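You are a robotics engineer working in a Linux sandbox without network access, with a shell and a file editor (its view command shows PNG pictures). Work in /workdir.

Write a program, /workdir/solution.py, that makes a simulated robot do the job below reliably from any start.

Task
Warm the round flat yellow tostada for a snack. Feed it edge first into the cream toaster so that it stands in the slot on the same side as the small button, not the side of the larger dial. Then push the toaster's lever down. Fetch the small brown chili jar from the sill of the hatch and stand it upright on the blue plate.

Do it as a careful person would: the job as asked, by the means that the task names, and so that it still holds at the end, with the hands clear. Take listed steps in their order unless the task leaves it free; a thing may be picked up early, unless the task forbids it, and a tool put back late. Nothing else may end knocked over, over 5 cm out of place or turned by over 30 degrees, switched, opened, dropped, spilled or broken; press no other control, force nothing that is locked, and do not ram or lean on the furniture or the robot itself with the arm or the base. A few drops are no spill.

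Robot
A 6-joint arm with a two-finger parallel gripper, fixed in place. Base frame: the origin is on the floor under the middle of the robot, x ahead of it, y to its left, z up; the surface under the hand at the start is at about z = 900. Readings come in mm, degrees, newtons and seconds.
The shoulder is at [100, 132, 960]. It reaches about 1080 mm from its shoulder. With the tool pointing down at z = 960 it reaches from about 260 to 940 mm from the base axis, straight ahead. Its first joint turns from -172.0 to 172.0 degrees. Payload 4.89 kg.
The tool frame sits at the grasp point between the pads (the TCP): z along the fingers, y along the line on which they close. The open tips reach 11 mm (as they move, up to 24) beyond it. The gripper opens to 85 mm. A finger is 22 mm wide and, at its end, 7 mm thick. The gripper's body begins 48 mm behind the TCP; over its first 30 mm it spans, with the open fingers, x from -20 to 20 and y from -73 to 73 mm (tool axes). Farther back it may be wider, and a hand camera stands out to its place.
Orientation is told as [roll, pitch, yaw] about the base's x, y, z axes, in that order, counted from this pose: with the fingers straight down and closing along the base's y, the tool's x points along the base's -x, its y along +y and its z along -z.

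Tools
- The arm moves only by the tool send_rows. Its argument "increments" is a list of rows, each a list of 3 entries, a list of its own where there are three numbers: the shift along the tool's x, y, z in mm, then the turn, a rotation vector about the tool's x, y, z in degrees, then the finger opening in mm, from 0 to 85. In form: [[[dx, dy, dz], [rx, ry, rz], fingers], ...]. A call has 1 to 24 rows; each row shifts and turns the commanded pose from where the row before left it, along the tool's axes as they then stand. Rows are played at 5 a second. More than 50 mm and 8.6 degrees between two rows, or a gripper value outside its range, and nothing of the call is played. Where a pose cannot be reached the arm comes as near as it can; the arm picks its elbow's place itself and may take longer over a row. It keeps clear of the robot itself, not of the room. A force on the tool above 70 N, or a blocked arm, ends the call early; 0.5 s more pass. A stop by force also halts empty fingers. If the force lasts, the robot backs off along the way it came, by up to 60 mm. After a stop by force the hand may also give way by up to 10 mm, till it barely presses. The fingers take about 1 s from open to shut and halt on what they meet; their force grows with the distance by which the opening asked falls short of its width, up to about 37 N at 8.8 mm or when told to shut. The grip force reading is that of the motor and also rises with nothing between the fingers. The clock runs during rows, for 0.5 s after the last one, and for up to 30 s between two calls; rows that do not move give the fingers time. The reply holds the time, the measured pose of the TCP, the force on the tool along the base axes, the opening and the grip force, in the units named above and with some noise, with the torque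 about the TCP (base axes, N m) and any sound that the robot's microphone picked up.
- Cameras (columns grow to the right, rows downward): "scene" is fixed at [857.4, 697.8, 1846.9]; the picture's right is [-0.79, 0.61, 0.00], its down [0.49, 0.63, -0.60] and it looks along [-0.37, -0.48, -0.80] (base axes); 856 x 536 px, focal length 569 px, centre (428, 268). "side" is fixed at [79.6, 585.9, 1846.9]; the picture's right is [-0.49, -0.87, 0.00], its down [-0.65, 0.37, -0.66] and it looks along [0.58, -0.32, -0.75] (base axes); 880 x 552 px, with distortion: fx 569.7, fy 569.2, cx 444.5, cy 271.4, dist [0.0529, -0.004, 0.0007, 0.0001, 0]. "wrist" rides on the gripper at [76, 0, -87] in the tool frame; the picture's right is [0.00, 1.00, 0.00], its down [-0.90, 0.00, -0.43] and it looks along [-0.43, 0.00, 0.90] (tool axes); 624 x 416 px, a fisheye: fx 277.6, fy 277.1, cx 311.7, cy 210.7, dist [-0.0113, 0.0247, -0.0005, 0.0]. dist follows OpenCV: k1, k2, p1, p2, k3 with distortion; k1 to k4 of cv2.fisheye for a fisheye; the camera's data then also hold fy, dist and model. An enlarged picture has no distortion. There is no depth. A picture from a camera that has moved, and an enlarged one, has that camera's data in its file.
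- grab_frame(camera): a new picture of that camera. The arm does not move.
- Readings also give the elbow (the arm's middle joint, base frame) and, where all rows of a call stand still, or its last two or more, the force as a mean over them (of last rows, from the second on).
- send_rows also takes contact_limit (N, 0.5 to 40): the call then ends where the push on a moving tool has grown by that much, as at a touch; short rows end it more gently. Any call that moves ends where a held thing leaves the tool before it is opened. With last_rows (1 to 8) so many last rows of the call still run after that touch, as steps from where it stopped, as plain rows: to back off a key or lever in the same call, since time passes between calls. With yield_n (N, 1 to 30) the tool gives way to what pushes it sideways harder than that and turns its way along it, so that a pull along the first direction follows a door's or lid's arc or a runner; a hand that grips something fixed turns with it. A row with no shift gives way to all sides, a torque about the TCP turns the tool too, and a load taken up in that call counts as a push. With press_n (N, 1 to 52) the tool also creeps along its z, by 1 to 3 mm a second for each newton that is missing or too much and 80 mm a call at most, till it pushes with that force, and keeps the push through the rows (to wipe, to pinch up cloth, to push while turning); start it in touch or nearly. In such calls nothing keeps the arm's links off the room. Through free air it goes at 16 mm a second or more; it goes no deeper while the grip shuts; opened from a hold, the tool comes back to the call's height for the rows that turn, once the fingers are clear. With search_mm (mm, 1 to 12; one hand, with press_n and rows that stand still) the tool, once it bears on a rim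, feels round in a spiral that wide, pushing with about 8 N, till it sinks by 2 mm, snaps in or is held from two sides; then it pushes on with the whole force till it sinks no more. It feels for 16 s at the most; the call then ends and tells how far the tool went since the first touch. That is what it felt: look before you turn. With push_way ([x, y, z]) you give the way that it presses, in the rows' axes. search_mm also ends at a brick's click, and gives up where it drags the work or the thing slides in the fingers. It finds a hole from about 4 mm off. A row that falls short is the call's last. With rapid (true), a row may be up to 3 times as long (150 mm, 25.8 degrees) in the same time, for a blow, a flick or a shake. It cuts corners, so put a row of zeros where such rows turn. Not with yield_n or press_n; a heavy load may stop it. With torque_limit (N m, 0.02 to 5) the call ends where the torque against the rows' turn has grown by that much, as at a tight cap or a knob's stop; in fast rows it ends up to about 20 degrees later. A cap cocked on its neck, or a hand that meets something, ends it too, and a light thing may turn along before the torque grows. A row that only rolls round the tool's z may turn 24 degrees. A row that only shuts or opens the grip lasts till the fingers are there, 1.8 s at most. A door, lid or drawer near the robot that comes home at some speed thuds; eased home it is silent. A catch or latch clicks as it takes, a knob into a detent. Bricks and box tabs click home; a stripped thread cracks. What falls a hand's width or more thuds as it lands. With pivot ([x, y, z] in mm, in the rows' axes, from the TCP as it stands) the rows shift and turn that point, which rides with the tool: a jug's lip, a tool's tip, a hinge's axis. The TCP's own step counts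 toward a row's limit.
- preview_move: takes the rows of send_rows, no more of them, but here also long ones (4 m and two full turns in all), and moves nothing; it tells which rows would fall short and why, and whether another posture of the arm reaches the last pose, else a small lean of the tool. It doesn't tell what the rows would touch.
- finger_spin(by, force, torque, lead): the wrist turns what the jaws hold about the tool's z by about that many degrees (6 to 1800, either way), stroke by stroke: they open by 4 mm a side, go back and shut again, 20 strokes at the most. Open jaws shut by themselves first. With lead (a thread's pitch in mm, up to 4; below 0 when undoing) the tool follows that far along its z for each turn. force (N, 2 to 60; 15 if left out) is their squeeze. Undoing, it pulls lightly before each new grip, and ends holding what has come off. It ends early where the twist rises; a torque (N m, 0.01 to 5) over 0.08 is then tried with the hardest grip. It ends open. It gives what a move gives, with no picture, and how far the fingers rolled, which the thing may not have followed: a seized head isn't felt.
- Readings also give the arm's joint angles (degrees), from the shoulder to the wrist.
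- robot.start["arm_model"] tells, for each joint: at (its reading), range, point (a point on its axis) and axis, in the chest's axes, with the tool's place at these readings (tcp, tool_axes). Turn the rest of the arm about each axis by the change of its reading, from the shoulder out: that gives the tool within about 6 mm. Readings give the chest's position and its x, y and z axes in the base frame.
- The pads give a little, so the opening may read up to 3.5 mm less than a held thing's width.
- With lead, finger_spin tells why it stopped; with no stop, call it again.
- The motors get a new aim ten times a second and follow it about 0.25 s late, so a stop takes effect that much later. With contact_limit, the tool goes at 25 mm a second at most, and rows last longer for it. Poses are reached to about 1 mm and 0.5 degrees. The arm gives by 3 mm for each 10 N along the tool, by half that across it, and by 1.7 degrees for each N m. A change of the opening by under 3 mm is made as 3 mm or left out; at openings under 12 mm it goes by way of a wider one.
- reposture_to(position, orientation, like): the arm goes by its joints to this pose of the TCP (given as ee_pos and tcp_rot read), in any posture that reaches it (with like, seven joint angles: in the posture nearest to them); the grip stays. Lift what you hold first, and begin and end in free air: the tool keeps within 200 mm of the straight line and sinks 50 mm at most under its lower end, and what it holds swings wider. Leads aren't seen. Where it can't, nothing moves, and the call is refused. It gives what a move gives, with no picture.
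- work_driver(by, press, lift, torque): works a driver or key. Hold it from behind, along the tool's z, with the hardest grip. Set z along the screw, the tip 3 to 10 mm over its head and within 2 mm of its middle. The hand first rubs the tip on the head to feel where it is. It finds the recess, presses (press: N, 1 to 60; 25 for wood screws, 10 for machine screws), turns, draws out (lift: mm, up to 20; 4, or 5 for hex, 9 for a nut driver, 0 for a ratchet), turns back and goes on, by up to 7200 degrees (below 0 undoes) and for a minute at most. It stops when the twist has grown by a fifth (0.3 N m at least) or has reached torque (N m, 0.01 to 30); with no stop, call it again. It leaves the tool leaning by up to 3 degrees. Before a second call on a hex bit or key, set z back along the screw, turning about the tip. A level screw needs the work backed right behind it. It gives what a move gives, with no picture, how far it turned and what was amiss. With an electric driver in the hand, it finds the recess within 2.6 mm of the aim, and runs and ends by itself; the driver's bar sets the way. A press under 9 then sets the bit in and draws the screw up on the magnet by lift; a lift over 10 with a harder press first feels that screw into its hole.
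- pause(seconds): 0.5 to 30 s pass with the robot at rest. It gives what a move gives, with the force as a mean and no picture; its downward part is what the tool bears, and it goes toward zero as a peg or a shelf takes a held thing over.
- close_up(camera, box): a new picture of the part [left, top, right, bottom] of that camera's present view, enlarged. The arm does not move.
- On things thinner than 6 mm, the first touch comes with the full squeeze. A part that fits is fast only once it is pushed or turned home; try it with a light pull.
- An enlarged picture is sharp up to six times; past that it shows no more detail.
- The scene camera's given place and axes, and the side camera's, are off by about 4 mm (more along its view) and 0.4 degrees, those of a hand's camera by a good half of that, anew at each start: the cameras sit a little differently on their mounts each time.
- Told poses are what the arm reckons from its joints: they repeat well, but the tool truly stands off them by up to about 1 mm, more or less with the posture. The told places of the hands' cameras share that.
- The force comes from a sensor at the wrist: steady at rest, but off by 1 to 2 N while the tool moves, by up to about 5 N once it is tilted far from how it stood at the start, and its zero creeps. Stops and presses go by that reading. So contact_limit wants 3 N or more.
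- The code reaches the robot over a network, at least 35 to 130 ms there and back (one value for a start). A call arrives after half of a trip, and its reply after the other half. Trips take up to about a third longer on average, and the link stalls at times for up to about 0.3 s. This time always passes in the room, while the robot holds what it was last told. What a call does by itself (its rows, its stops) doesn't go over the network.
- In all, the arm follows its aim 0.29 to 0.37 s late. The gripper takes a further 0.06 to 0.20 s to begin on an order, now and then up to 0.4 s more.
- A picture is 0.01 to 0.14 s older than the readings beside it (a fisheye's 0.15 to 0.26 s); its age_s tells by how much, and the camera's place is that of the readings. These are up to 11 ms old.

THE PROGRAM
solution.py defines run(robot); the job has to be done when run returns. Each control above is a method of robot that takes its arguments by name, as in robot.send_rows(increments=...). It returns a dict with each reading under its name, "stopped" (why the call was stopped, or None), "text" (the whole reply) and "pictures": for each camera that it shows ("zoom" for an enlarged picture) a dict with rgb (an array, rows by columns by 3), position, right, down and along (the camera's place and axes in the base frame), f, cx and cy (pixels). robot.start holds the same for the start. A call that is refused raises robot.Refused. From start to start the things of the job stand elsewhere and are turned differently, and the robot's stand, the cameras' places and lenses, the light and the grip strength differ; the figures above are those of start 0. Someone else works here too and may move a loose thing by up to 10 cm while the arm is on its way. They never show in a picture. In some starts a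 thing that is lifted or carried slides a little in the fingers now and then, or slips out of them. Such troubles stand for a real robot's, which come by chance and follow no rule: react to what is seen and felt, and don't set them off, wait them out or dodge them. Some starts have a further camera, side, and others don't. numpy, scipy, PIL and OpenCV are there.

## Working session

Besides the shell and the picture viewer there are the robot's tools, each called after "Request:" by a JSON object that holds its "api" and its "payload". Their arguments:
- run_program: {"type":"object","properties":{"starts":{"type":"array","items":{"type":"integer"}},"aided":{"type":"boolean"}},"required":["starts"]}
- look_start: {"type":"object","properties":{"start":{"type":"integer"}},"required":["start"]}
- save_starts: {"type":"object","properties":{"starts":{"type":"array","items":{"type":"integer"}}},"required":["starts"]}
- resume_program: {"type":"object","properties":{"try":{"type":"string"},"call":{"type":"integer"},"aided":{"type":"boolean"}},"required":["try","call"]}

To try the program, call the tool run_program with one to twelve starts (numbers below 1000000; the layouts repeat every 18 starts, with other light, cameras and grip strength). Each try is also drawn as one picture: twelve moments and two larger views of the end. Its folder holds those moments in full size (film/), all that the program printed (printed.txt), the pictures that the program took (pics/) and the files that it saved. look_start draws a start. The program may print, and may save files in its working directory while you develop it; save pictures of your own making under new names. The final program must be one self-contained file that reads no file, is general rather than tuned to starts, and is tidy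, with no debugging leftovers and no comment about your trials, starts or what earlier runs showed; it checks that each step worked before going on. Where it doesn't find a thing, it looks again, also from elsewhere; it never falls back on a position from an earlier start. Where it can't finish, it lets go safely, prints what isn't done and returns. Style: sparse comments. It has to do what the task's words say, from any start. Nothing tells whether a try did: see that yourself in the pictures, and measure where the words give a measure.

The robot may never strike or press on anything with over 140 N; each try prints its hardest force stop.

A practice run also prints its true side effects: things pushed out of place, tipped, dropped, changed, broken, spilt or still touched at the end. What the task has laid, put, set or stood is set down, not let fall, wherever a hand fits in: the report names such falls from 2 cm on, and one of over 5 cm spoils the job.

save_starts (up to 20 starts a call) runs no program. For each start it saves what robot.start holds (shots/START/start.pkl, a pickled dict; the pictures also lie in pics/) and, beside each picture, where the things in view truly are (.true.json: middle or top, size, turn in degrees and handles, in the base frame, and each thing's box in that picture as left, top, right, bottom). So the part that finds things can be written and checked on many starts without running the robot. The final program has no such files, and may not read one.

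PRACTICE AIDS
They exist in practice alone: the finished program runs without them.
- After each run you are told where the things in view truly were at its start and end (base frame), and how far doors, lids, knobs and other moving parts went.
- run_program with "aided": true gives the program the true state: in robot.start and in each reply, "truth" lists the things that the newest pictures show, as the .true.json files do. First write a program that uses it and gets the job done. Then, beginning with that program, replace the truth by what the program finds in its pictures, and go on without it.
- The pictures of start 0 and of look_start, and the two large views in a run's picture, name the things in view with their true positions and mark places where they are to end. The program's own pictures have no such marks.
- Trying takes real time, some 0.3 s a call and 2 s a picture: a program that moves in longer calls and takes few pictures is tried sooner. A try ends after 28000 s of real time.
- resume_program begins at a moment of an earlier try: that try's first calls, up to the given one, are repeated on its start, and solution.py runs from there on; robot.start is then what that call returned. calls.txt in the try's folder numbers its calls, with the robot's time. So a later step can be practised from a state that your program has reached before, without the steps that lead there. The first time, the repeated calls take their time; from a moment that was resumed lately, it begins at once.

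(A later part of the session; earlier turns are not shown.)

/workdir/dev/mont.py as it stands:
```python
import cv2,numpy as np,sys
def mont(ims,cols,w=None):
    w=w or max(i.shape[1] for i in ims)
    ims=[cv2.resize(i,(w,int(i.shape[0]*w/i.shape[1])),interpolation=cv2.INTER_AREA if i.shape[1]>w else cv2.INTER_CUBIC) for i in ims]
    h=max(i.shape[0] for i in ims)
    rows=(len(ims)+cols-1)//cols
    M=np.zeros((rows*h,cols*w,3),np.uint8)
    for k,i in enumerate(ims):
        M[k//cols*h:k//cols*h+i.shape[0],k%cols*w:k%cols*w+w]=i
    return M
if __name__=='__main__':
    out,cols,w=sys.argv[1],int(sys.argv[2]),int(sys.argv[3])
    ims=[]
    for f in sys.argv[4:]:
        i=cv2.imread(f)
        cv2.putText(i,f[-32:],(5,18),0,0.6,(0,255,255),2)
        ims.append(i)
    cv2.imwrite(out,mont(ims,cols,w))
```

View /workdir/dev/m_wrist_a.png

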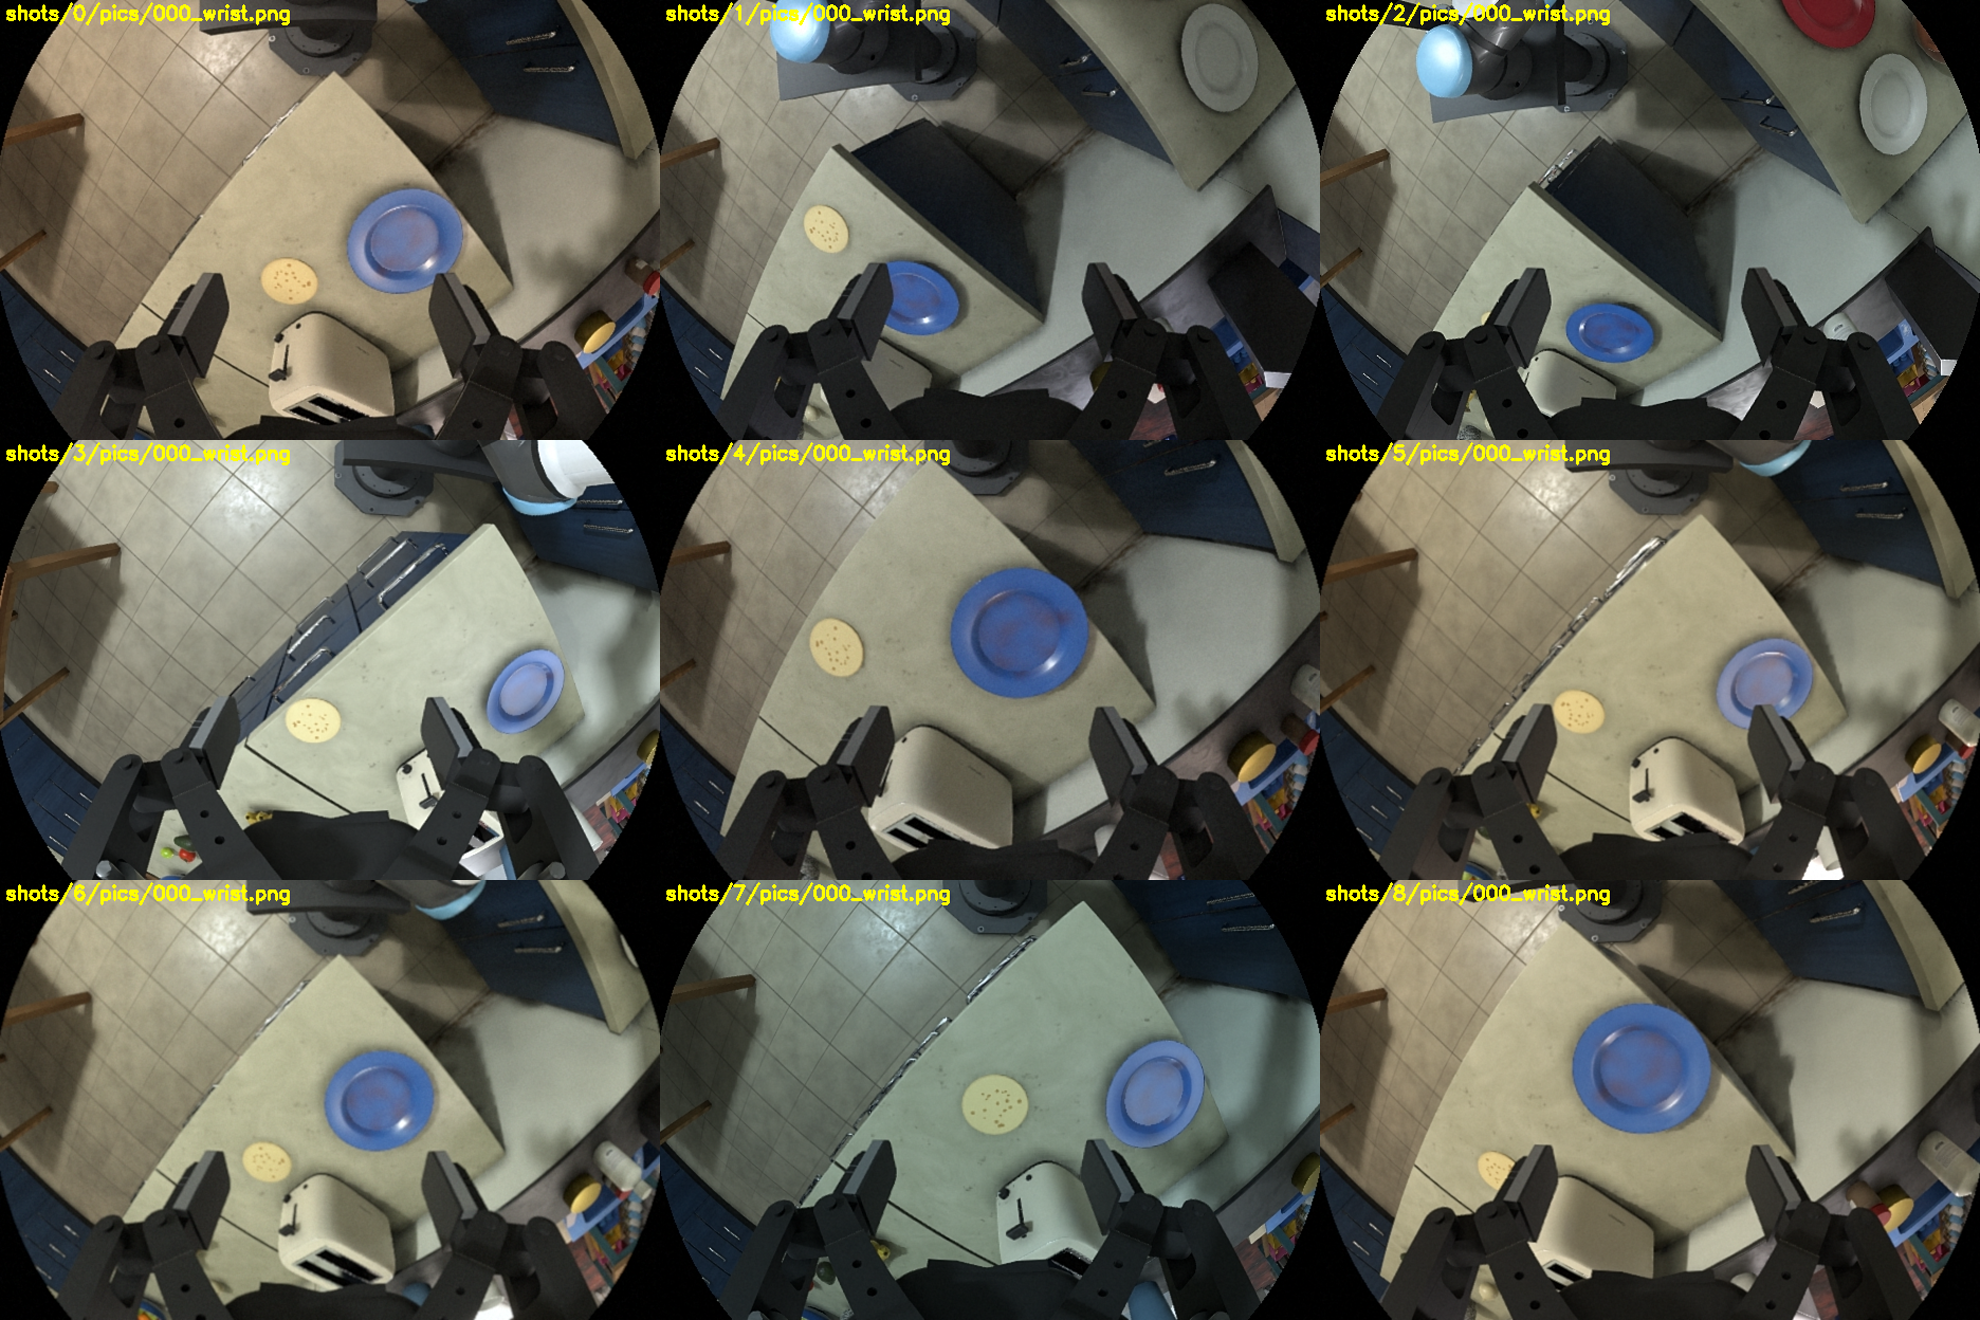

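View /workdir/dev/m_side_a.png

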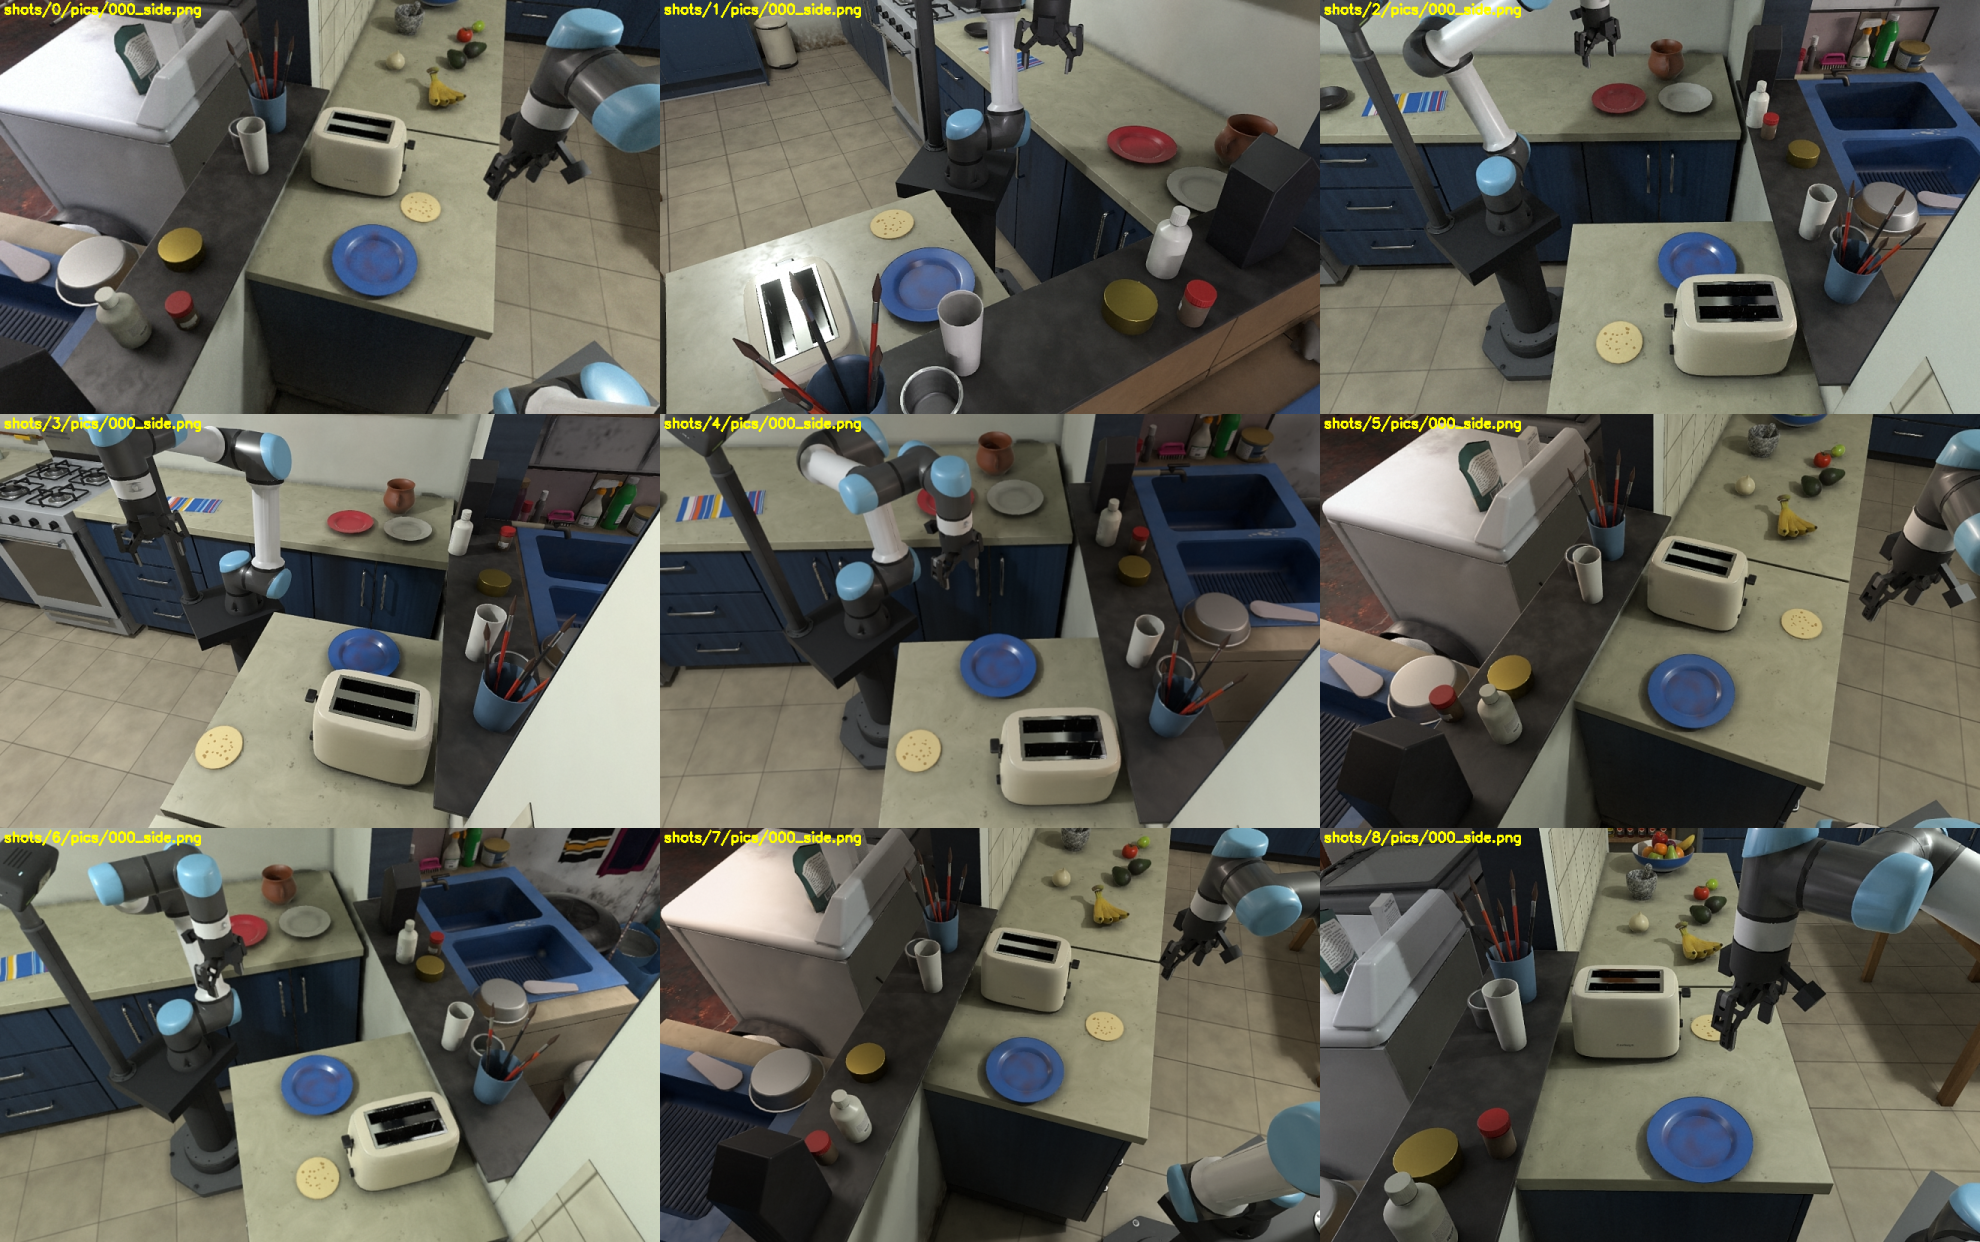

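```bash
cd /workdir; cat > dev/summ2.py <<'E'
import pickle,json,glob,os,numpy as np
seen=set()
r=np.sqrt(.5)
for s in range(18):
    T={}
    for f in glob.glob(f'shots/{s}/pics/*.true.json'):
        for t in json.load(open(f))['things']:
            T.setdefault(t['name'],{}).update(t)
    for n,t in T.items():
        if n not in seen: seen.add(n); print(s,t)
for s in range(18):
    T={}
    for f in glob.glob(f'shots/{s}/pics/*.true.json'):
        for t in json.load(open(f))['things']:
            T.setdefault(t['name'],{}).update(t)
    uv=lambda p:np.array([(p[0]+p[1])*r,(p[1]-p[0])*r])
    L=uv(T['toaster lever']['handles'][0])
    print(s,L.round(),*[(n,(uv(T[n]['centre'])-L).round()) for n in ('dry tostada','lunch plate','chili jar')])
E
python3 dev/summ2.py
python3 - <<'E'
import cv2
a=cv2.imread('/workdir/shots/16/pics/000_scene.png')[290:480,490:710]
b=cv2.imread('/workdir/shots/8/pics/000_scene.png')[270:460,440:660]
import numpy as np
cv2.imwrite('/workdir/dev/t.png',cv2.resize(np.hstack([a,b]),None,fx=4,fy=4,interpolation=cv2.INTER_CUBIC))
E
```

```text
0 {'name': 'dry tostada', 'centre': [665.0, -40.0, 902.0], 'size': [116.0, 116.0, 5.0], 'yaw': 41.0, 'tilt': 0, 'foot_top_z': [900.0, 905.0], 'box': [257, 251, 314, 297]}
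0 {'name': 'toaster lever', 'centre': [849.0, 29.0, 1026.0], 'handles': [[765.0, -55.0, 1063.0]], 'moves': 'slides', 'axis': [0.0, 0.0, -1.0], 'now': -0.0, 'shut_open': [0.0, 76.0], 'box': [204, 238, 225, 259]}
0 {'name': 'chili jar', 'centre': [547.0, 640.0, 1107.0], 'size': [46.0, 46.0, 75.0], 'yaw': -81.0, 'tilt': 0, 'foot_top_z': [1070.0, 1145.0], 'box': [574, 442, 622, 496]}
0 {'name': 'lunch plate', 'centre': [572.0, 182.0, 912.0], 'size': [220.0, 220.0, 24.0], 'yaw': 149.0, 'tilt': 0, 'foot_top_z': [900.0, 924.0], 'box': [326, 271, 441, 370]}
1 {'name': 'left toaster slot', 'top': [851.0, 0.0, 1020.0], 'size': [159.0, 26.0], 'yaw': 45.0}
14 {'name': 'toaster browning dial', 'centre': [793.0, -140.0, 938.0], 'handles': [[792.0, -141.0, 938.0]], 'moves': 'turns', 'axis': [0.71, 0.71, 0.0], 'pivot': [797.0, -136.0, 938.0], 'now': 100.0, 'shut_open': [0.0, 250.0], 'box': [268, 291, 280, 304]}
14 {'name': 'toaster', 'centre': [871.0, -20.0, 995.0], 'size': [170.0, 270.0, 190.0], 'yaw': -45.0, 'tilt': 0, 'foot_top_z': [900.0, 1090.0], 'box': [74, 294, 242, 448]}
0 [ 502. -580.] ('dry tostada', array([-60.,  81.])) ('lunch plate', array([ 31., 304.])) ('chili jar', array([337., 646.]))
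1 [ 452. -630.] ('dry tostada', array([-184.,  262.])) ('lunch plate', array([ 61., 263.])) ('chili jar', array([477., 601.]))
2 [ 552. -580.] ('dry tostada', array([-116.,   13.])) ('lunch plate', array([ 95., 248.])) ('chili jar', array([340., 626.]))
3 [ 502. -580.] ('dry tostada', array([-215.,  -98.])) ('lunch plate', array([ 76., 286.])) ('chili jar', array([461., 751.]))
4 [ 452. -630.] ('dry tostada', array([-192.,   68.])) ('lunch plate', array([ 22., 317.])) ('chili jar', array([453., 618.]))
5 [ 502. -580.] ('dry tostada', array([-159.,  -36.])) ('lunch plate', array([ 71., 297.])) ('chili jar', array([492., 618.]))
6 [ 452. -630.] ('dry tostada', array([-77.,  -6.])) ('lunch plate', array([-15., 276.])) ('chili jar', array([474., 603.]))
7 [ 552. -530.] ('dry tostada', array([-124.,   78.])) ('lunch plate', array([ 74., 308.])) ('chili jar', array([400., 733.]))
8 [ 502. -580.] ('dry tostada', array([-78., -57.])) ('lunch plate', array([-19., 327.])) ('chili jar', array([320., 477.]))
9 [ 502. -580.] ('dry tostada', array([-117.,   32.])) ('lunch plate', array([ 54., 245.])) ('chili jar', array([479., 655.]))
10 [ 502. -580.] ('dry tostada', array([-94., -67.])) ('lunch plate', array([-84., 339.])) ('chili jar', array([470., 672.]))
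11 [ 552. -580.] ('dry tostada', array([-182.,   38.])) ('lunch plate', array([ 49., 252.])) ('chili jar', array([465., 612.]))
12 [ 552. -580.] ('dry tostada', array([-202.,  -28.])) ('lunch plate', array([ 70., 264.])) ('chili jar', array([457., 600.]))
13 [ 552. -580.] ('dry tostada', array([-101.,  -94.])) ('lunch plate', array([-62., 286.])) ('chili jar', array([481., 614.]))
14 [ 452. -630.] ('dry tostada', array([-223.,   58.])) ('lunch plate', array([ 55., 272.])) ('chili jar', array([316., 709.]))
15 [ 502. -580.] ('dry tostada', array([-124.,  -51.])) ('lunch plate', array([ 25., 272.])) ('chili jar', array([337., 709.]))
16 [ 552. -580.] ('dry tostada', array([-139.,  -18.])) ('lunch plate', array([ 84., 315.])) ('chili jar', array([475., 628.]))
17 [ 502. -580.] ('dry tostada', array([-168.,  -19.])) ('lunch plate', array([ 69., 273.])) ('chili jar', array([414., 611.]))
```

View /workdir/dev/t.png

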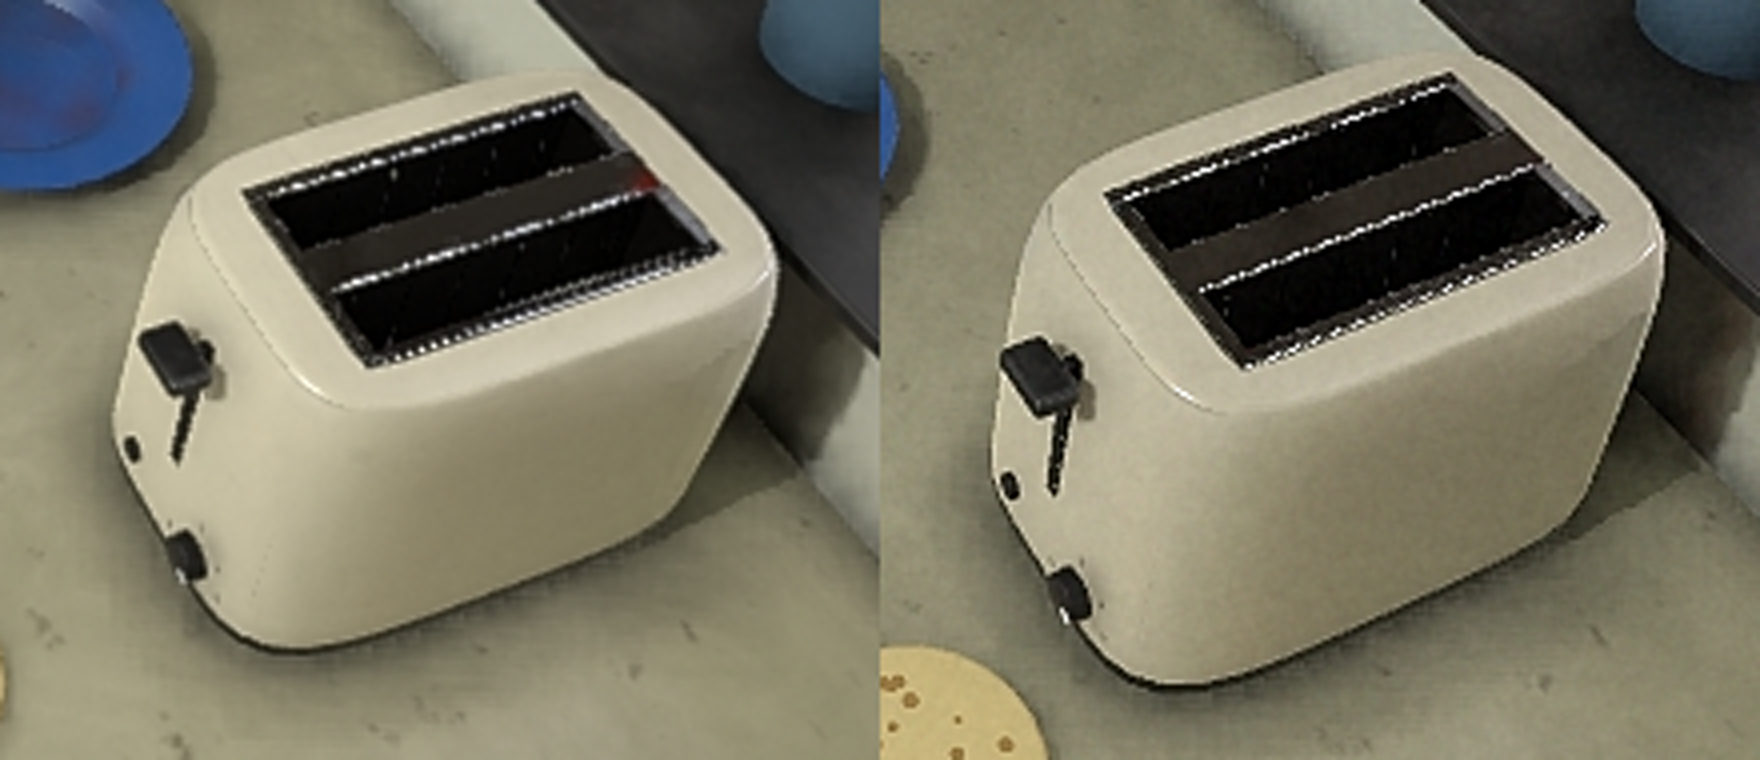

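```bash
cd /workdir; cat > dev/core.py <<'E'
import cv2
import numpy as np
from scipy import ndimage, optimize
from scipy.spatial.transform import Rotation

UP = np.array([0.0, 0.0, 1.0])
TOOL_DOWN = np.diag([-1.0, 1.0, -1.0])


def unit(v):
    v = np.asarray(v, float)
    return v / np.linalg.norm(v, axis=-1, keepdims=True)


def turn(axis, degrees):
    return Rotation.from_rotvec(unit(axis) * np.radians(degrees)).as_matrix()


def frame(z, x_hint):
    z = unit(z)
    y = unit(np.cross(z, x_hint))
    return np.column_stack([np.cross(y, z), y, z])


def at_height(p, z):
    return np.array([p[0], p[1], z], float)


class View:
    def __init__(self, picture):
        self.rgb = np.asarray(picture["rgb"])
        self.pos = np.array(picture["position"], float)
        self.axes = unit([picture["right"], picture["down"], picture["along"]])
        self.f = np.array([picture["f"], picture.get("fy") or picture["f"]], float)
        self.c = np.array([picture["cx"], picture["cy"]], float)
        self.model = picture.get("model")
        self.dist = np.array(picture["dist"], float) if self.model else None

    def project(self, points):
        p = (np.asarray(points, float) - self.pos) @ self.axes.T
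        x, y, z = p[..., 0], p[..., 1], p[..., 2]
        if self.model == "fisheye":
            r = np.maximum(np.hypot(x, y), 1e-9)
            t = np.arctan2(r, z)
            s = t * np.polyval([*self.dist[::-1], 1], t * t) / r
            x, y = x * s, y * s
        else:
            z = np.maximum(z, 1e-3)
            x, y = x / z, y / z
            if self.model:
                k1, k2, p1, p2, k3 = self.dist
                r2 = np.minimum(x * x + y * y, 2.0)
                s = np.polyval([k3, k2, k1, 1], r2)
                x, y = (x * s + 2 * p1 * x * y + p2 * (r2 + 2 * x * x),
                        y * s + p1 * (r2 + 2 * y * y) + 2 * p2 * x * y)
        return np.stack([x, y], -1) * self.f + self.c

    def rays(self, pixels):
        m = (np.asarray(pixels, float) - self.c) / self.f
        if self.model == "fisheye":
            r = np.maximum(np.linalg.norm(m, axis=-1, keepdims=True), 1e-9)
            t = r.copy()
            for _ in range(10):
                t = r / np.polyval([*self.dist[::-1], 1], t * t)
            d = np.concatenate([m / r * np.sin(t), np.cos(t)], -1)
        else:
            if self.model:
                m = cv2.undistortPoints(m.reshape(-1, 1, 2), np.eye(3), self.dist).reshape(m.shape)
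            d = unit(np.concatenate([m, np.ones_like(m[..., :1])], -1))
        return d @ self.axes

    def on_level(self, pixels, z):
        d = self.rays(pixels)
        return self.pos + d * ((z - self.pos[2]) / np.minimum(d[..., 2:], -1e-3))

    def sample(self, points, image=None):
        px = self.project(points).astype(np.float32)
        return cv2.remap(self.rgb if image is None else image, px[..., 0], px[..., 1], cv2.INTER_LINEAR)


class Kinematics:
    def __init__(self, start):
        m = start["arm_model"]
        real = [i for i, a in enumerate(m["axis"]) if any(a)]
        chest = np.array(start["chest position"], float)
        self.real = real
        self.q0 = np.array(m["at"], float)[real]
        self.limits = np.array(m["range"], float)[real]
        self.points = np.array(m["point"], float)[real] + chest
        self.axes = unit(np.array(m["axis"], float)[real])
        self.tcp = np.array(m["tcp"], float) + chest
        self.tool = Rotation.from_matrix(np.array(m["tool_axes"], float).T).as_matrix()
        side = self.axes[1]
        flat = self.points - np.outer((self.points - self.points[0]) @ side, side)
        self.base = self.points[0]
        self.upper = np.linalg.norm(flat[2] - flat[1])
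        self.fore = np.linalg.norm(flat[3] - flat[2])
        self.offset = (self.points[4] - self.base) @ side
        self.link = (self.points[4] - self.tcp) @ self.axes[4]
        self.hand = (self.tcp - self.points[4]) @ self.axes[5]
        self.zero = np.zeros(6)
        self.zero = self.q0 - self.inverse(self.tcp, self.tool, -1e9)

    def forward(self, q):
        R, t, joints = np.eye(3), np.zeros(3), []
        for point, axis, angle in zip(self.points, self.axes, q - self.q0):
            joints.append(R @ point + t)
            step = turn(axis, angle)
            t = t + R @ (point - step @ point)
            R = R @ step
        return R @ self.tcp + t, R @ self.tool, np.array(joints)

    def inverse(self, p, R, margin=4.0):
        z = R[:, 2]
        w = p - self.hand * z - self.base
        rho = np.hypot(w[0], w[1])
        if rho < self.offset + 20:
            return None
        q1 = np.arctan2(w[1], w[0]) - np.arcsin(self.offset / rho)
        out = np.array([np.cos(q1), np.sin(q1), 0])
        side = np.array([-out[1], out[0], 0])
        n = unit(np.cross(side, z))
        w = w + self.link * n
        r, h = w @ out, w[2]
        c = (r * r + h * h - self.upper ** 2 - self.fore ** 2) / (2 * self.upper * self.fore)
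        if abs(c) >= 1:
            return None
        q3 = np.arccos(c)
        q2 = np.arctan2(r, h) - np.arctan2(self.fore * np.sin(q3), self.upper + self.fore * c)
        q4 = q2 + q3 + np.arctan2(-n[2], -n @ out)
        q5 = np.arccos(z @ side)
        q6 = np.arctan2(-n @ R[:, 1], n @ R[:, 0])
        q = np.degrees([q1, q2, q3, q4, q5, q6]) + self.zero
        middle = self.limits.mean(1)
        q = (q - middle + 180) % 360 - 180 + middle
        if np.any(q < self.limits[:, 0] + margin) or np.any(q > self.limits[:, 1] - margin):
            return None
        return q
E
cat > dev/t_kin.py <<'E'
import sys,pickle; sys.path.insert(0,'dev')
from core import *
for s in (0,3,17):
    d=pickle.load(open(f'shots/{s}/start.pkl','rb'))
    K=Kinematics(d); print(K.zero.round(2),K.upper,K.fore,K.offset,K.link,K.hand)
    rng=np.random.default_rng(0)
    for i in range(4):
        q=K.q0+rng.uniform(-40,40,6); p,R,_=K.forward(q); print((K.inverse(p,R)-q).round(2))
E
python3 dev/t_kin.py
```

```text
[ 0.    0.   -0.   -0.01 -0.    0.01] 425.05757218397224 392.0146248470937 134.02820116305097 99.96159993101325 242.02782456426598
[ 82.39  26.16 -16.18 -30.65  -6.94  90.03]
[-0.    0.   -0.01 -0.   -0.   -0.  ]Traceback (most recent call last):
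  File "/workdir/dev/t_kin.py", line 8, in <module>
    q=K.q0+rng.uniform(-40,40,6); p,R,_=K.forward(q); print((K.inverse(p,R)-q).round(2))
                                                             ~~~~~~~~~~~~~~^~
TypeError: unsupported operand type(s) for -: 'NoneType' and 'float'
```

```bash
cd /workdir; cat > dev/t_kin.py <<'E'
import sys,pickle; sys.path.insert(0,'dev')
from core import *
for s in (0,3,17):
    d=pickle.load(open(f'shots/{s}/start.pkl','rb'))
    K=Kinematics(d)
    rng=np.random.default_rng(s)
    e=[]
    for i in range(200):
        q=np.array([0,20,80,100,90,0])+rng.uniform(-1,1,6)*[100,30,40,100,70,160]; p,R,_=K.forward(q); e.append(np.abs(K.inverse(p,R)-q).max())
    print(np.sort(e)[[100,190,199]])
E
python3 dev/t_kin.py
cat > dev/motion0.py <<'E'


class Arm:
    def __init__(self, robot):
        self.robot = robot
        self.kin = Kinematics(robot.start)
        self.grip = 85.0
        self.note(robot.start)

    def note(self, reply):
        self.reply = reply
        self.p = np.array(reply["ee_pos"], float)
        self.R = Rotation.from_euler("xyz", reply["tcp_rot"], degrees=True).as_matrix() @ TOOL_DOWN
        self.q = np.array(reply["joint angles"], float)[self.kin.real]
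        self.force = np.array(reply["force"], float)
        self.gap = float(reply["finger_gap"])
        return reply

    def play(self, poses, **options):
        while poses:
            p, R, rows = self.p, self.R, []
            for p1, R1 in poses[:24]:
                spin = Rotation.from_matrix(R.T @ R1).as_rotvec(degrees=True)
                rows.append([(R.T @ (p1 - p)).tolist(), spin.tolist(), self.grip])
                p, R = p1, R1
            poses = poses[24:]
            if self.note(self.robot.send_rows(increments=rows, **options))["stopped"]:
                return False
        return True

    def line(self, p, R=None, step=30.0, angle=6.0, **options):
        R = self.R if R is None else R
        spin = Rotation.from_matrix(R @ self.R.T).as_rotvec()
        n = int(max(np.linalg.norm(p - self.p) / step, np.degrees(np.linalg.norm(spin)) / angle)) + 1
        return self.play([(self.p + (p - self.p) * t, Rotation.from_rotvec(spin * t).as_matrix() @ self.R)
                          for t in np.arange(1, n + 1) / n], **options)

    def swing(self, p, R):
        q = self.kin.inverse(p, R)
        n = 2
        while True:
            poses = [self.kin.forward(self.q + (q - self.q) * t)[:2] for t in np.arange(n + 1) / n]
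            if all(np.linalg.norm(a[0] - b[0]) < 40 and np.trace(a[1].T @ b[1]) > 1 + 2 * np.cos(np.radians(7))
                   for a, b in zip(poses, poses[1:])):
                return self.play(poses[1:-1] + [(p, R)])
            n += 1

    def fingers(self, opening, rows=1):
        self.grip = float(opening)
        self.note(self.robot.send_rows(increments=[[[0, 0, 0], [0, 0, 0], self.grip]] * rows))


CAM_AT = np.array([76.0, 0, -87])
CAM_AXES = np.array([[0, 1, 0], [-0.902, 0, -0.432], [-0.432, 0, 0.902]])


def aim(eye, target, down_hint):
    along = unit(np.asarray(target, float) - eye)
    right = unit(np.cross(down_hint, along))
    R = np.column_stack([right, np.cross(along, right), along]) @ unit(CAM_AXES)
    return eye - R @ CAM_AT, R

import pickle
U = np.array([1, 1, 0]) / 2 ** .5
V = np.array([-1, 1, 0]) / 2 ** .5
def W(u, v, z): return U * u + V * v + UP * z
def keep(name, obj): pickle.dump(obj, open(name + ".pkl", "wb"))
E
cat > dev/x1.py <<'E'

def run(robot):
    arm = Arm(robot)
    print(robot.start["truth"])
    lever = np.array([t for t in robot.start["truth"] if t["name"] == "toaster lever"][0]["handles"][0])
    L = at_height(lever, 0)
    views = [(W(-150, 500, 1500), W(400, 600, 1100), -UP), (W(-150, 300, 1500), W(400, 300, 1400), -UP),
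             (W(-150, 100, 1450), W(-100, 100, 900), U), (W(-120, 0, 1350), W(100, 0, 1050), U),
             (W(50, 0, 1400), W(100, 0, 1050), U), (W(-250, 0, 1200), W(0, 0, 1000), U)]
    pics = []
    for eye, tgt, hint in views:
        if hint is not U: hint = UP
        p, R = aim(L + eye, L + tgt, hint)
        q = arm.kin.inverse(p, R)
        print(p, q)
        if q is None: continue
        arm.swing(p, R)
        print(arm.p - p, arm.q - q, arm.reply["text"])
        pics.append(robot.grab_frame(camera="wrist")["pictures"]["wrist"])
        pics.append(robot.close_up(camera="wrist", box=[162, 100, 462, 300])["pictures"]["zoom"])
    r = robot.grab_frame(camera="wrist"); print({k: v for k, v in r.items() if k != "pictures"})
    print({k: v for k, v in pics[-1].items() if k != "rgb"}, pics[-1]["rgb"].shape)
    keep("pics", pics)
E
cat dev/core.py dev/motion0.py dev/x1.py > solution.py
cat > dev/t2.py <<'E'
import sys,pickle; sys.path.insert(0,'.')
from solution import *
d=pickle.load(open(f'shots/13/start.pkl','rb'))
K=Kinematics(d);L=np.array([800,-20,0.])
views = [(W(-150, 500, 1500), W(400, 600, 1100), -UP), (W(-150, 300, 1500), W(400, 300, 1400), -UP),
             (W(-150, 100, 1450), W(-100, 100, 900), U), (W(-120, 0, 1350), W(100, 0, 1050), U),
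             (W(50, 0, 1400), W(100, 0, 1050), U), (W(-250, 0, 1200), W(0, 0, 1000), U)]
for eye, tgt, hint in views:
    if hint is not U: hint = UP
    p, R = aim(L + eye, L + tgt, hint)
    q=K.inverse(p,R);print(p.round(),R[:,2].round(2),R[:,0].round(2),q)
E
python3 dev/t2.py
```

```text
[0.01283696 0.03064496 0.04301849]
[0.00558282 0.01483401 0.02331819]
[0.01286067 0.02609592 0.03260033]
[ 402.  317. 1460.] [ 0.27  0.4  -0.88] [-0.5  -0.72 -0.48] [ 16.36387747  -8.74313044  58.55344525  72.98583609  72.35760304
 -35.29574418]
[ 563.  167. 1511.] [ 0.57  0.57 -0.59] [-0.41 -0.41 -0.81] [-17.00352708  -9.35249532  65.46063959  89.07781564  44.3299883
 -47.79934652]
[ 652.  -26. 1342.] [-0.25 -0.25 -0.94] [-0.66 -0.66  0.35] None
[ 779.  -41. 1279.] [ 0.13  0.13 -0.98] [-0.69 -0.69 -0.19] [-17.1848623   34.34697055  25.52765491  64.89963481  80.57820723
 -61.76955144]
[ 868.   48. 1294.] [-0.21 -0.21 -0.95] [-0.67 -0.67  0.3 ] None
[ 698. -122. 1155.] [ 0.31  0.31 -0.9 ] [-0.64 -0.64 -0.43] [-32.13740932  12.32397818  79.62368105  98.08011737  64.93934749
 -75.77295049]
```

```bash
cd /workdir; cat > dev/x1.py <<'E'

views = [(W(-150, 500, 1500), W(400, 600, 1100), UP), (W(-150, 300, 1500), W(400, 300, 1400), UP),
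             (W(-250, 0, 1200), W(0, 0, 1000), U), (W(-120, 0, 1350), W(100, 0, 1050), U),
             (W(-100, 100, 1450), W(-100, 100, 900), -U), 
             (W(120, 0, 1380), W(140, 0, 1050), -U), (W(250, 600, 1520), W(400, 620, 1070), -U), ]
def run(robot):
    arm = Arm(robot)
    print(robot.start["truth"])
    L = np.array([800,-20,0.])
    pics = []
    for eye, tgt, hint in views:
        p, R = aim(L + eye, L + tgt, hint)
        q = arm.kin.inverse(p, R)
        print(p, q)
        if q is None: continue
        arm.swing(p, R)
        print(arm.p - p, arm.q - q, arm.reply["text"])
        pics.append(robot.grab_frame(camera="wrist")["pictures"]["wrist"])
        pics.append(robot.close_up(camera="wrist", box=[162, 100, 462, 300])["pictures"]["zoom"])
    r = robot.grab_frame(camera="wrist"); print({k: v for k, v in r.items() if k != "pictures"})
    print({k: v for k, v in pics[-1].items() if k != "rgb"}, pics[-1]["rgb"].shape)
    keep("pics", pics)
E
cat dev/core.py dev/motion0.py dev/x1.py > solution.py
cat > dev/t2.py <<'E'
import sys,pickle; sys.path.insert(0,'.')
from solution import *
d=pickle.load(open(f'shots/13/start.pkl','rb'))
K=Kinematics(d);L=np.array([800,-20,0.])
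for eye, tgt, hint in views:
    p, R = aim(L + eye, L + tgt, hint)
    q=K.inverse(p,R);print(p.round(),R[:,2].round(2),R[:,0].round(2),q)
E
python3 dev/t2.py
```

```text
[ 402.  317. 1460.] [ 0.27  0.4  -0.88] [-0.5  -0.72 -0.48] [ 16.36387747  -8.74313044  58.55344525  72.98583609  72.35760304
 -35.29574418]
[ 563.  167. 1511.] [ 0.57  0.57 -0.59] [-0.41 -0.41 -0.81] [-17.00352708  -9.35249532  65.46063959  89.07781564  44.3299883
 -47.79934652]
[ 698. -122. 1155.] [ 0.31  0.31 -0.9 ] [-0.64 -0.64 -0.43] [-32.13740932  12.32397818  79.62368105  98.08011737  64.93934749
 -75.77295049]
[ 779.  -41. 1279.] [ 0.13  0.13 -0.98] [-0.69 -0.69 -0.19] [-17.1848623   34.34697055  25.52765491  64.89963481  80.57820723
 -61.76955144]
[ 637.  -42. 1339.] [ 0.31  0.31 -0.9 ] [0.64 0.64 0.43] [-28.03467111   5.59483214  60.30005941  73.85455011  65.59358655
 108.68963125]
[ 868.   48. 1267.] [ 0.34  0.34 -0.87] [0.62 0.62 0.49] [-13.44599763  36.91148539  30.45978702  83.58894561  65.54612868
 125.09088893]
[ 553.  589. 1405.] [ 0.47  0.51 -0.72] [0.53 0.49 0.69] None
```

```bash
cd /workdir; sed -i 's/W(400, 620, 1070), -U)/W(400, 620, 1070), -U-V)/' dev/x1.py; cat dev/core.py dev/motion0.py dev/x1.py > solution.py; python3 dev/t2.py | tail -2
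```

```text
[ 576.  579. 1407.] [ 0.15  0.65 -0.75] [-0.13  0.76  0.63] [ 29.33172021  28.60148744  30.19763367  89.82901402  60.75004477
 123.37347006]
```

Request:
{"api": "run_program", "payload": {"starts": [13], "aided": true}}

```text
start 13: the program ran to its end; ended at 24 s after 23 calls; force stops 0; side effects: none; picture: runs/002_start13/film.png
truly, at the start (base frame, mm): dry tostada middle [795.0, -158.0, 902.0], turned -24.0 degrees; toaster lever middle [885.0, 64.0, 1026.0], slid to -0.0 (shut 0.0, open 76.0); chili jar middle [706.0, 754.0, 1107.0], turned 89.0 degrees; lunch plate middle [554.0, 139.0, 912.0], turned 72.0 degrees
truly, at the end (base frame, mm): dry tostada middle [795.0, -158.0, 902.0], turned -24.0 degrees; toaster lever middle [885.0, 64.0, 1026.0], slid to -0.0 (shut 0.0, open 76.0); chili jar middle [706.0, 754.0, 1107.0], turned 89.0 degrees; lunch plate middle [554.0, 139.0, 912.0], turned 72.0 degrees; vinegar bottle middle [635.0, 666.0, 1145.0], turned -45.0 degrees; black wooden block middle [531.0, 813.0, 1197.0], turned 135.0 degrees; yellow tin middle [735.0, 636.0, 1090.0], turned 135.0 degrees
truly, parts that move: toaster lever slides from 0 (shut) to 76 (open) mm: -0 at the start, -0 to -0 on the way, -0 at the end; toaster browning dial turns from 0 (shut) to 250 (open) degrees: 100 at the start, 100 to 100 on the way, 100 at the end; toaster cancel button slides from 0 (shut) to 2 (open) mm: -0 at the start, -0 to -0 on the way, -0 at the end
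14599763  0.18851461 -0.45978702 -0.38894561  0.05387132  0.20911107] time_s: 19.7
ee_pos: [868.1, 49.1, 1267.2]
tcp_rot: [-0.2, 29.0, -135.2]
force: [0.4, -0.3, 0.3]
torque: [0.03, 0.06, 0.04]
finger_gap: 85.1
gripper_force: 0.1
joint angles: [-13.3, 37.1, 0.0, 30.0, 83.2, 65.6, 125.3]
elbow: [310.9, -52.1, 1298.9]
joints allow a turn about the tool's z of: [50.0, -300.0]
chest position: [0.0, 0.1, 960.1]
chest axes: [[1.0, 0.0001, -0.0001], [-0.0001, 1.0, 0.0], [0.0001, 0.0, 1.0]]
[ 575.63042763  579.26430158 1406.83016543] [ 29.33172021  28.60148744  30.19763367  89.82901402  60.75004477
 123.37347006]
[-2.93042763 -1.66430158 -0.13016543] [-0.03172021 -1.00148744  1.80236633  1.07098598  0.04995523 -0.07347006] time_s: 24.0
ee_pos: [572.7, 577.6, 1406.7]
tcp_rot: [15.4, 39.4, -80.1]
force: [0.4, -1.7, 0.3]
torque: [0.16, 0.04, 0.09]
finger_gap: 85.1
gripper_force: 0.0
joint angles: [29.3, 27.6, 0.0, 32.0, 90.9, 60.8, 123.3]
elbow: [228.0, 102.8, 1336.9]
joints allow a turn about the tool's z of: [50.0, -290.0]
chest position: [-0.1, 0.1, 960.1]
chest axes: [[1.0, 0.0001, 0.0], [-0.0001, 1.0, 0.0], [0.0, 0.0, 1.0]]
{'stopped': None, 'text': 'taken', 'taken': '', 'truth': [{'name': 'dry tostada', 'centre': [795.0, -158.0, 902.0], 'size': [116.0, 116.0, 5.0], 'yaw': -24.0, 'tilt': 0, 'foot_top_z': [900.0, 905.0]}, {'name': 'toaster lever', 'centre': [885.0, 64.0, 1026.0], 'handles': [[800.0, -20.0, 1063.0]], 'moves': 'slides', 'axis': [0.0, 0.0, -1.0], 'now': -0.0, 'shut_open': [0.0, 76.0]}, {'name': 'chili jar', 'centre': [706.0, 754.0, 1107.0], 'size': [46.0, 46.0, 75.0], 'yaw': 89.0, 'tilt': 0, 'foot_top_z': [1070.0, 1145.0]}, {'name': 'lunch plate', 'centre': [554.0, 139.0, 912.0], 'size': [220.0, 220.0, 24.0], 'yaw': 72.0, 'tilt': 0, 'foot_top_z': [900.0, 924.0]},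 {'name': 'vinegar bottle', 'centre': [635.0, 666.0, 1145.0], 'size': [60.0, 60.0, 150.0], 'yaw': -45.0, 'tilt': 0, 'foot_top_z': [1070.0, 1220.0]}, {'name': 'black wooden block', 'centre': [531.0, 813.0, 1197.0], 'size': [135.0, 90.0, 255.0], 'yaw': 135.0, 'tilt': 0, 'foot_top_z': [1070.0, 1325.0]}, {'name': 'yellow tin', 'centre': [735.0, 636.0, 1090.0], 'size': [90.0, 90.0, 40.0], 'yaw': 135.0, 'tilt': 0, 'foot_top_z': [1070.0, 1110.0]}]}
{'position': array([ 549.3,  578.8, 1519.7]), 'right': array([9.790e-01, 4.000e-04, 2.039e-01]), 'down': array([ 0.0529, -0.9662, -0.2522]), 'along': array([ 0.1969,  0.2577, -0.946 ]), 'f': 487.9, 'cx': 311.0, 'cy': 336.2, 'age_s': 0.214} (624, 624, 3)
```

```bash
cd /workdir; ls runs/002_start13 runs/002_start13/pics | head -50; cat runs/002_start13/calls.txt | cut -c1-150 | head; grep -A1 -E '^\[' runs/002_start13/printed.txt | grep time_s -B1| cut -c1-200 | head -30; python3 dev/mont.py dev/t.png 3 640 runs/002_start13/pics/*wrist.png
```

```text
runs/002_start13:
calls.txt
film
film.png
pics
pics.pkl
printed.txt
solution.py

runs/002_start13/pics:
000_scene.json
000_scene.png
000_side.json
000_side.png
000_wrist.json
000_wrist.png
002_wrist.json
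002_wrist.png
003_zoom.json
003_zoom.png
006_wrist.json
006_wrist.png
007_zoom.json
007_zoom.png
009_wrist.json
009_wrist.png
010_zoom.json
010_zoom.png
013_wrist.json
013_wrist.png
014_zoom.json
014_zoom.png
018_wrist.json
018_wrist.png
019_zoom.json
019_zoom.png
021_wrist.json
021_wrist.png
022_zoom.json
022_zoom.png
025_wrist.json
025_wrist.png
026_zoom.json
026_zoom.png
027_wrist.json
027_wrist.png
1 2.8 s send_rows
2 2.8 s grab_frame
3 2.9 s close_up
4 5.0 s send_rows
5 5.1 s grab_frame
6 5.2 s close_up
7 8.5 s send_rows
8 8.6 s grab_frame
9 8.6 s close_up
10 10.6 s send_rows
 -35.29574418]
[-0.15579239  0.08178191 -0.31867859] [ 0.23612253  0.14313044 -0.25344525 -0.08583609  0.34239696  0.09574418] time_s: 2.8
--
 -47.79934652]
[ 0.3544426  -0.70962611 -0.95625745] [-0.09647292 -0.04750468  0.13936041 -0.07781564 -0.1299883  -0.10065348] time_s: 5.0
--
 -75.77295049]
[ 0.64742834  1.34742834 -0.55480739] [-0.06259068  0.07602182 -0.02368105 -0.08011737 -0.43934749 -0.02704951] time_s: 8.5
--
 -61.76955144]
[ 0.15831908  1.25831908 -0.86377873] [ 0.1848623  -0.24697055  0.57234509  0.50036519  0.32179277  0.16955144] time_s: 10.6
--
 108.68963125]
[-0.18345687 -0.10481311  0.39331329] [ 0.13467111  0.10516786 -0.30005941 -0.15455011  0.20641345  0.31036875] time_s: 17.4
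--
 125.09088893]
[0.34153725 1.34153725 0.16267671] [ 0.14599763  0.18851461 -0.45978702 -0.38894561  0.05387132  0.20911107] time_s: 19.7
--
 123.37347006]
[-2.93042763 -1.66430158 -0.13016543] [-0.03172021 -1.00148744  1.80236633  1.07098598  0.04995523 -0.07347006] time_s: 24.0
```

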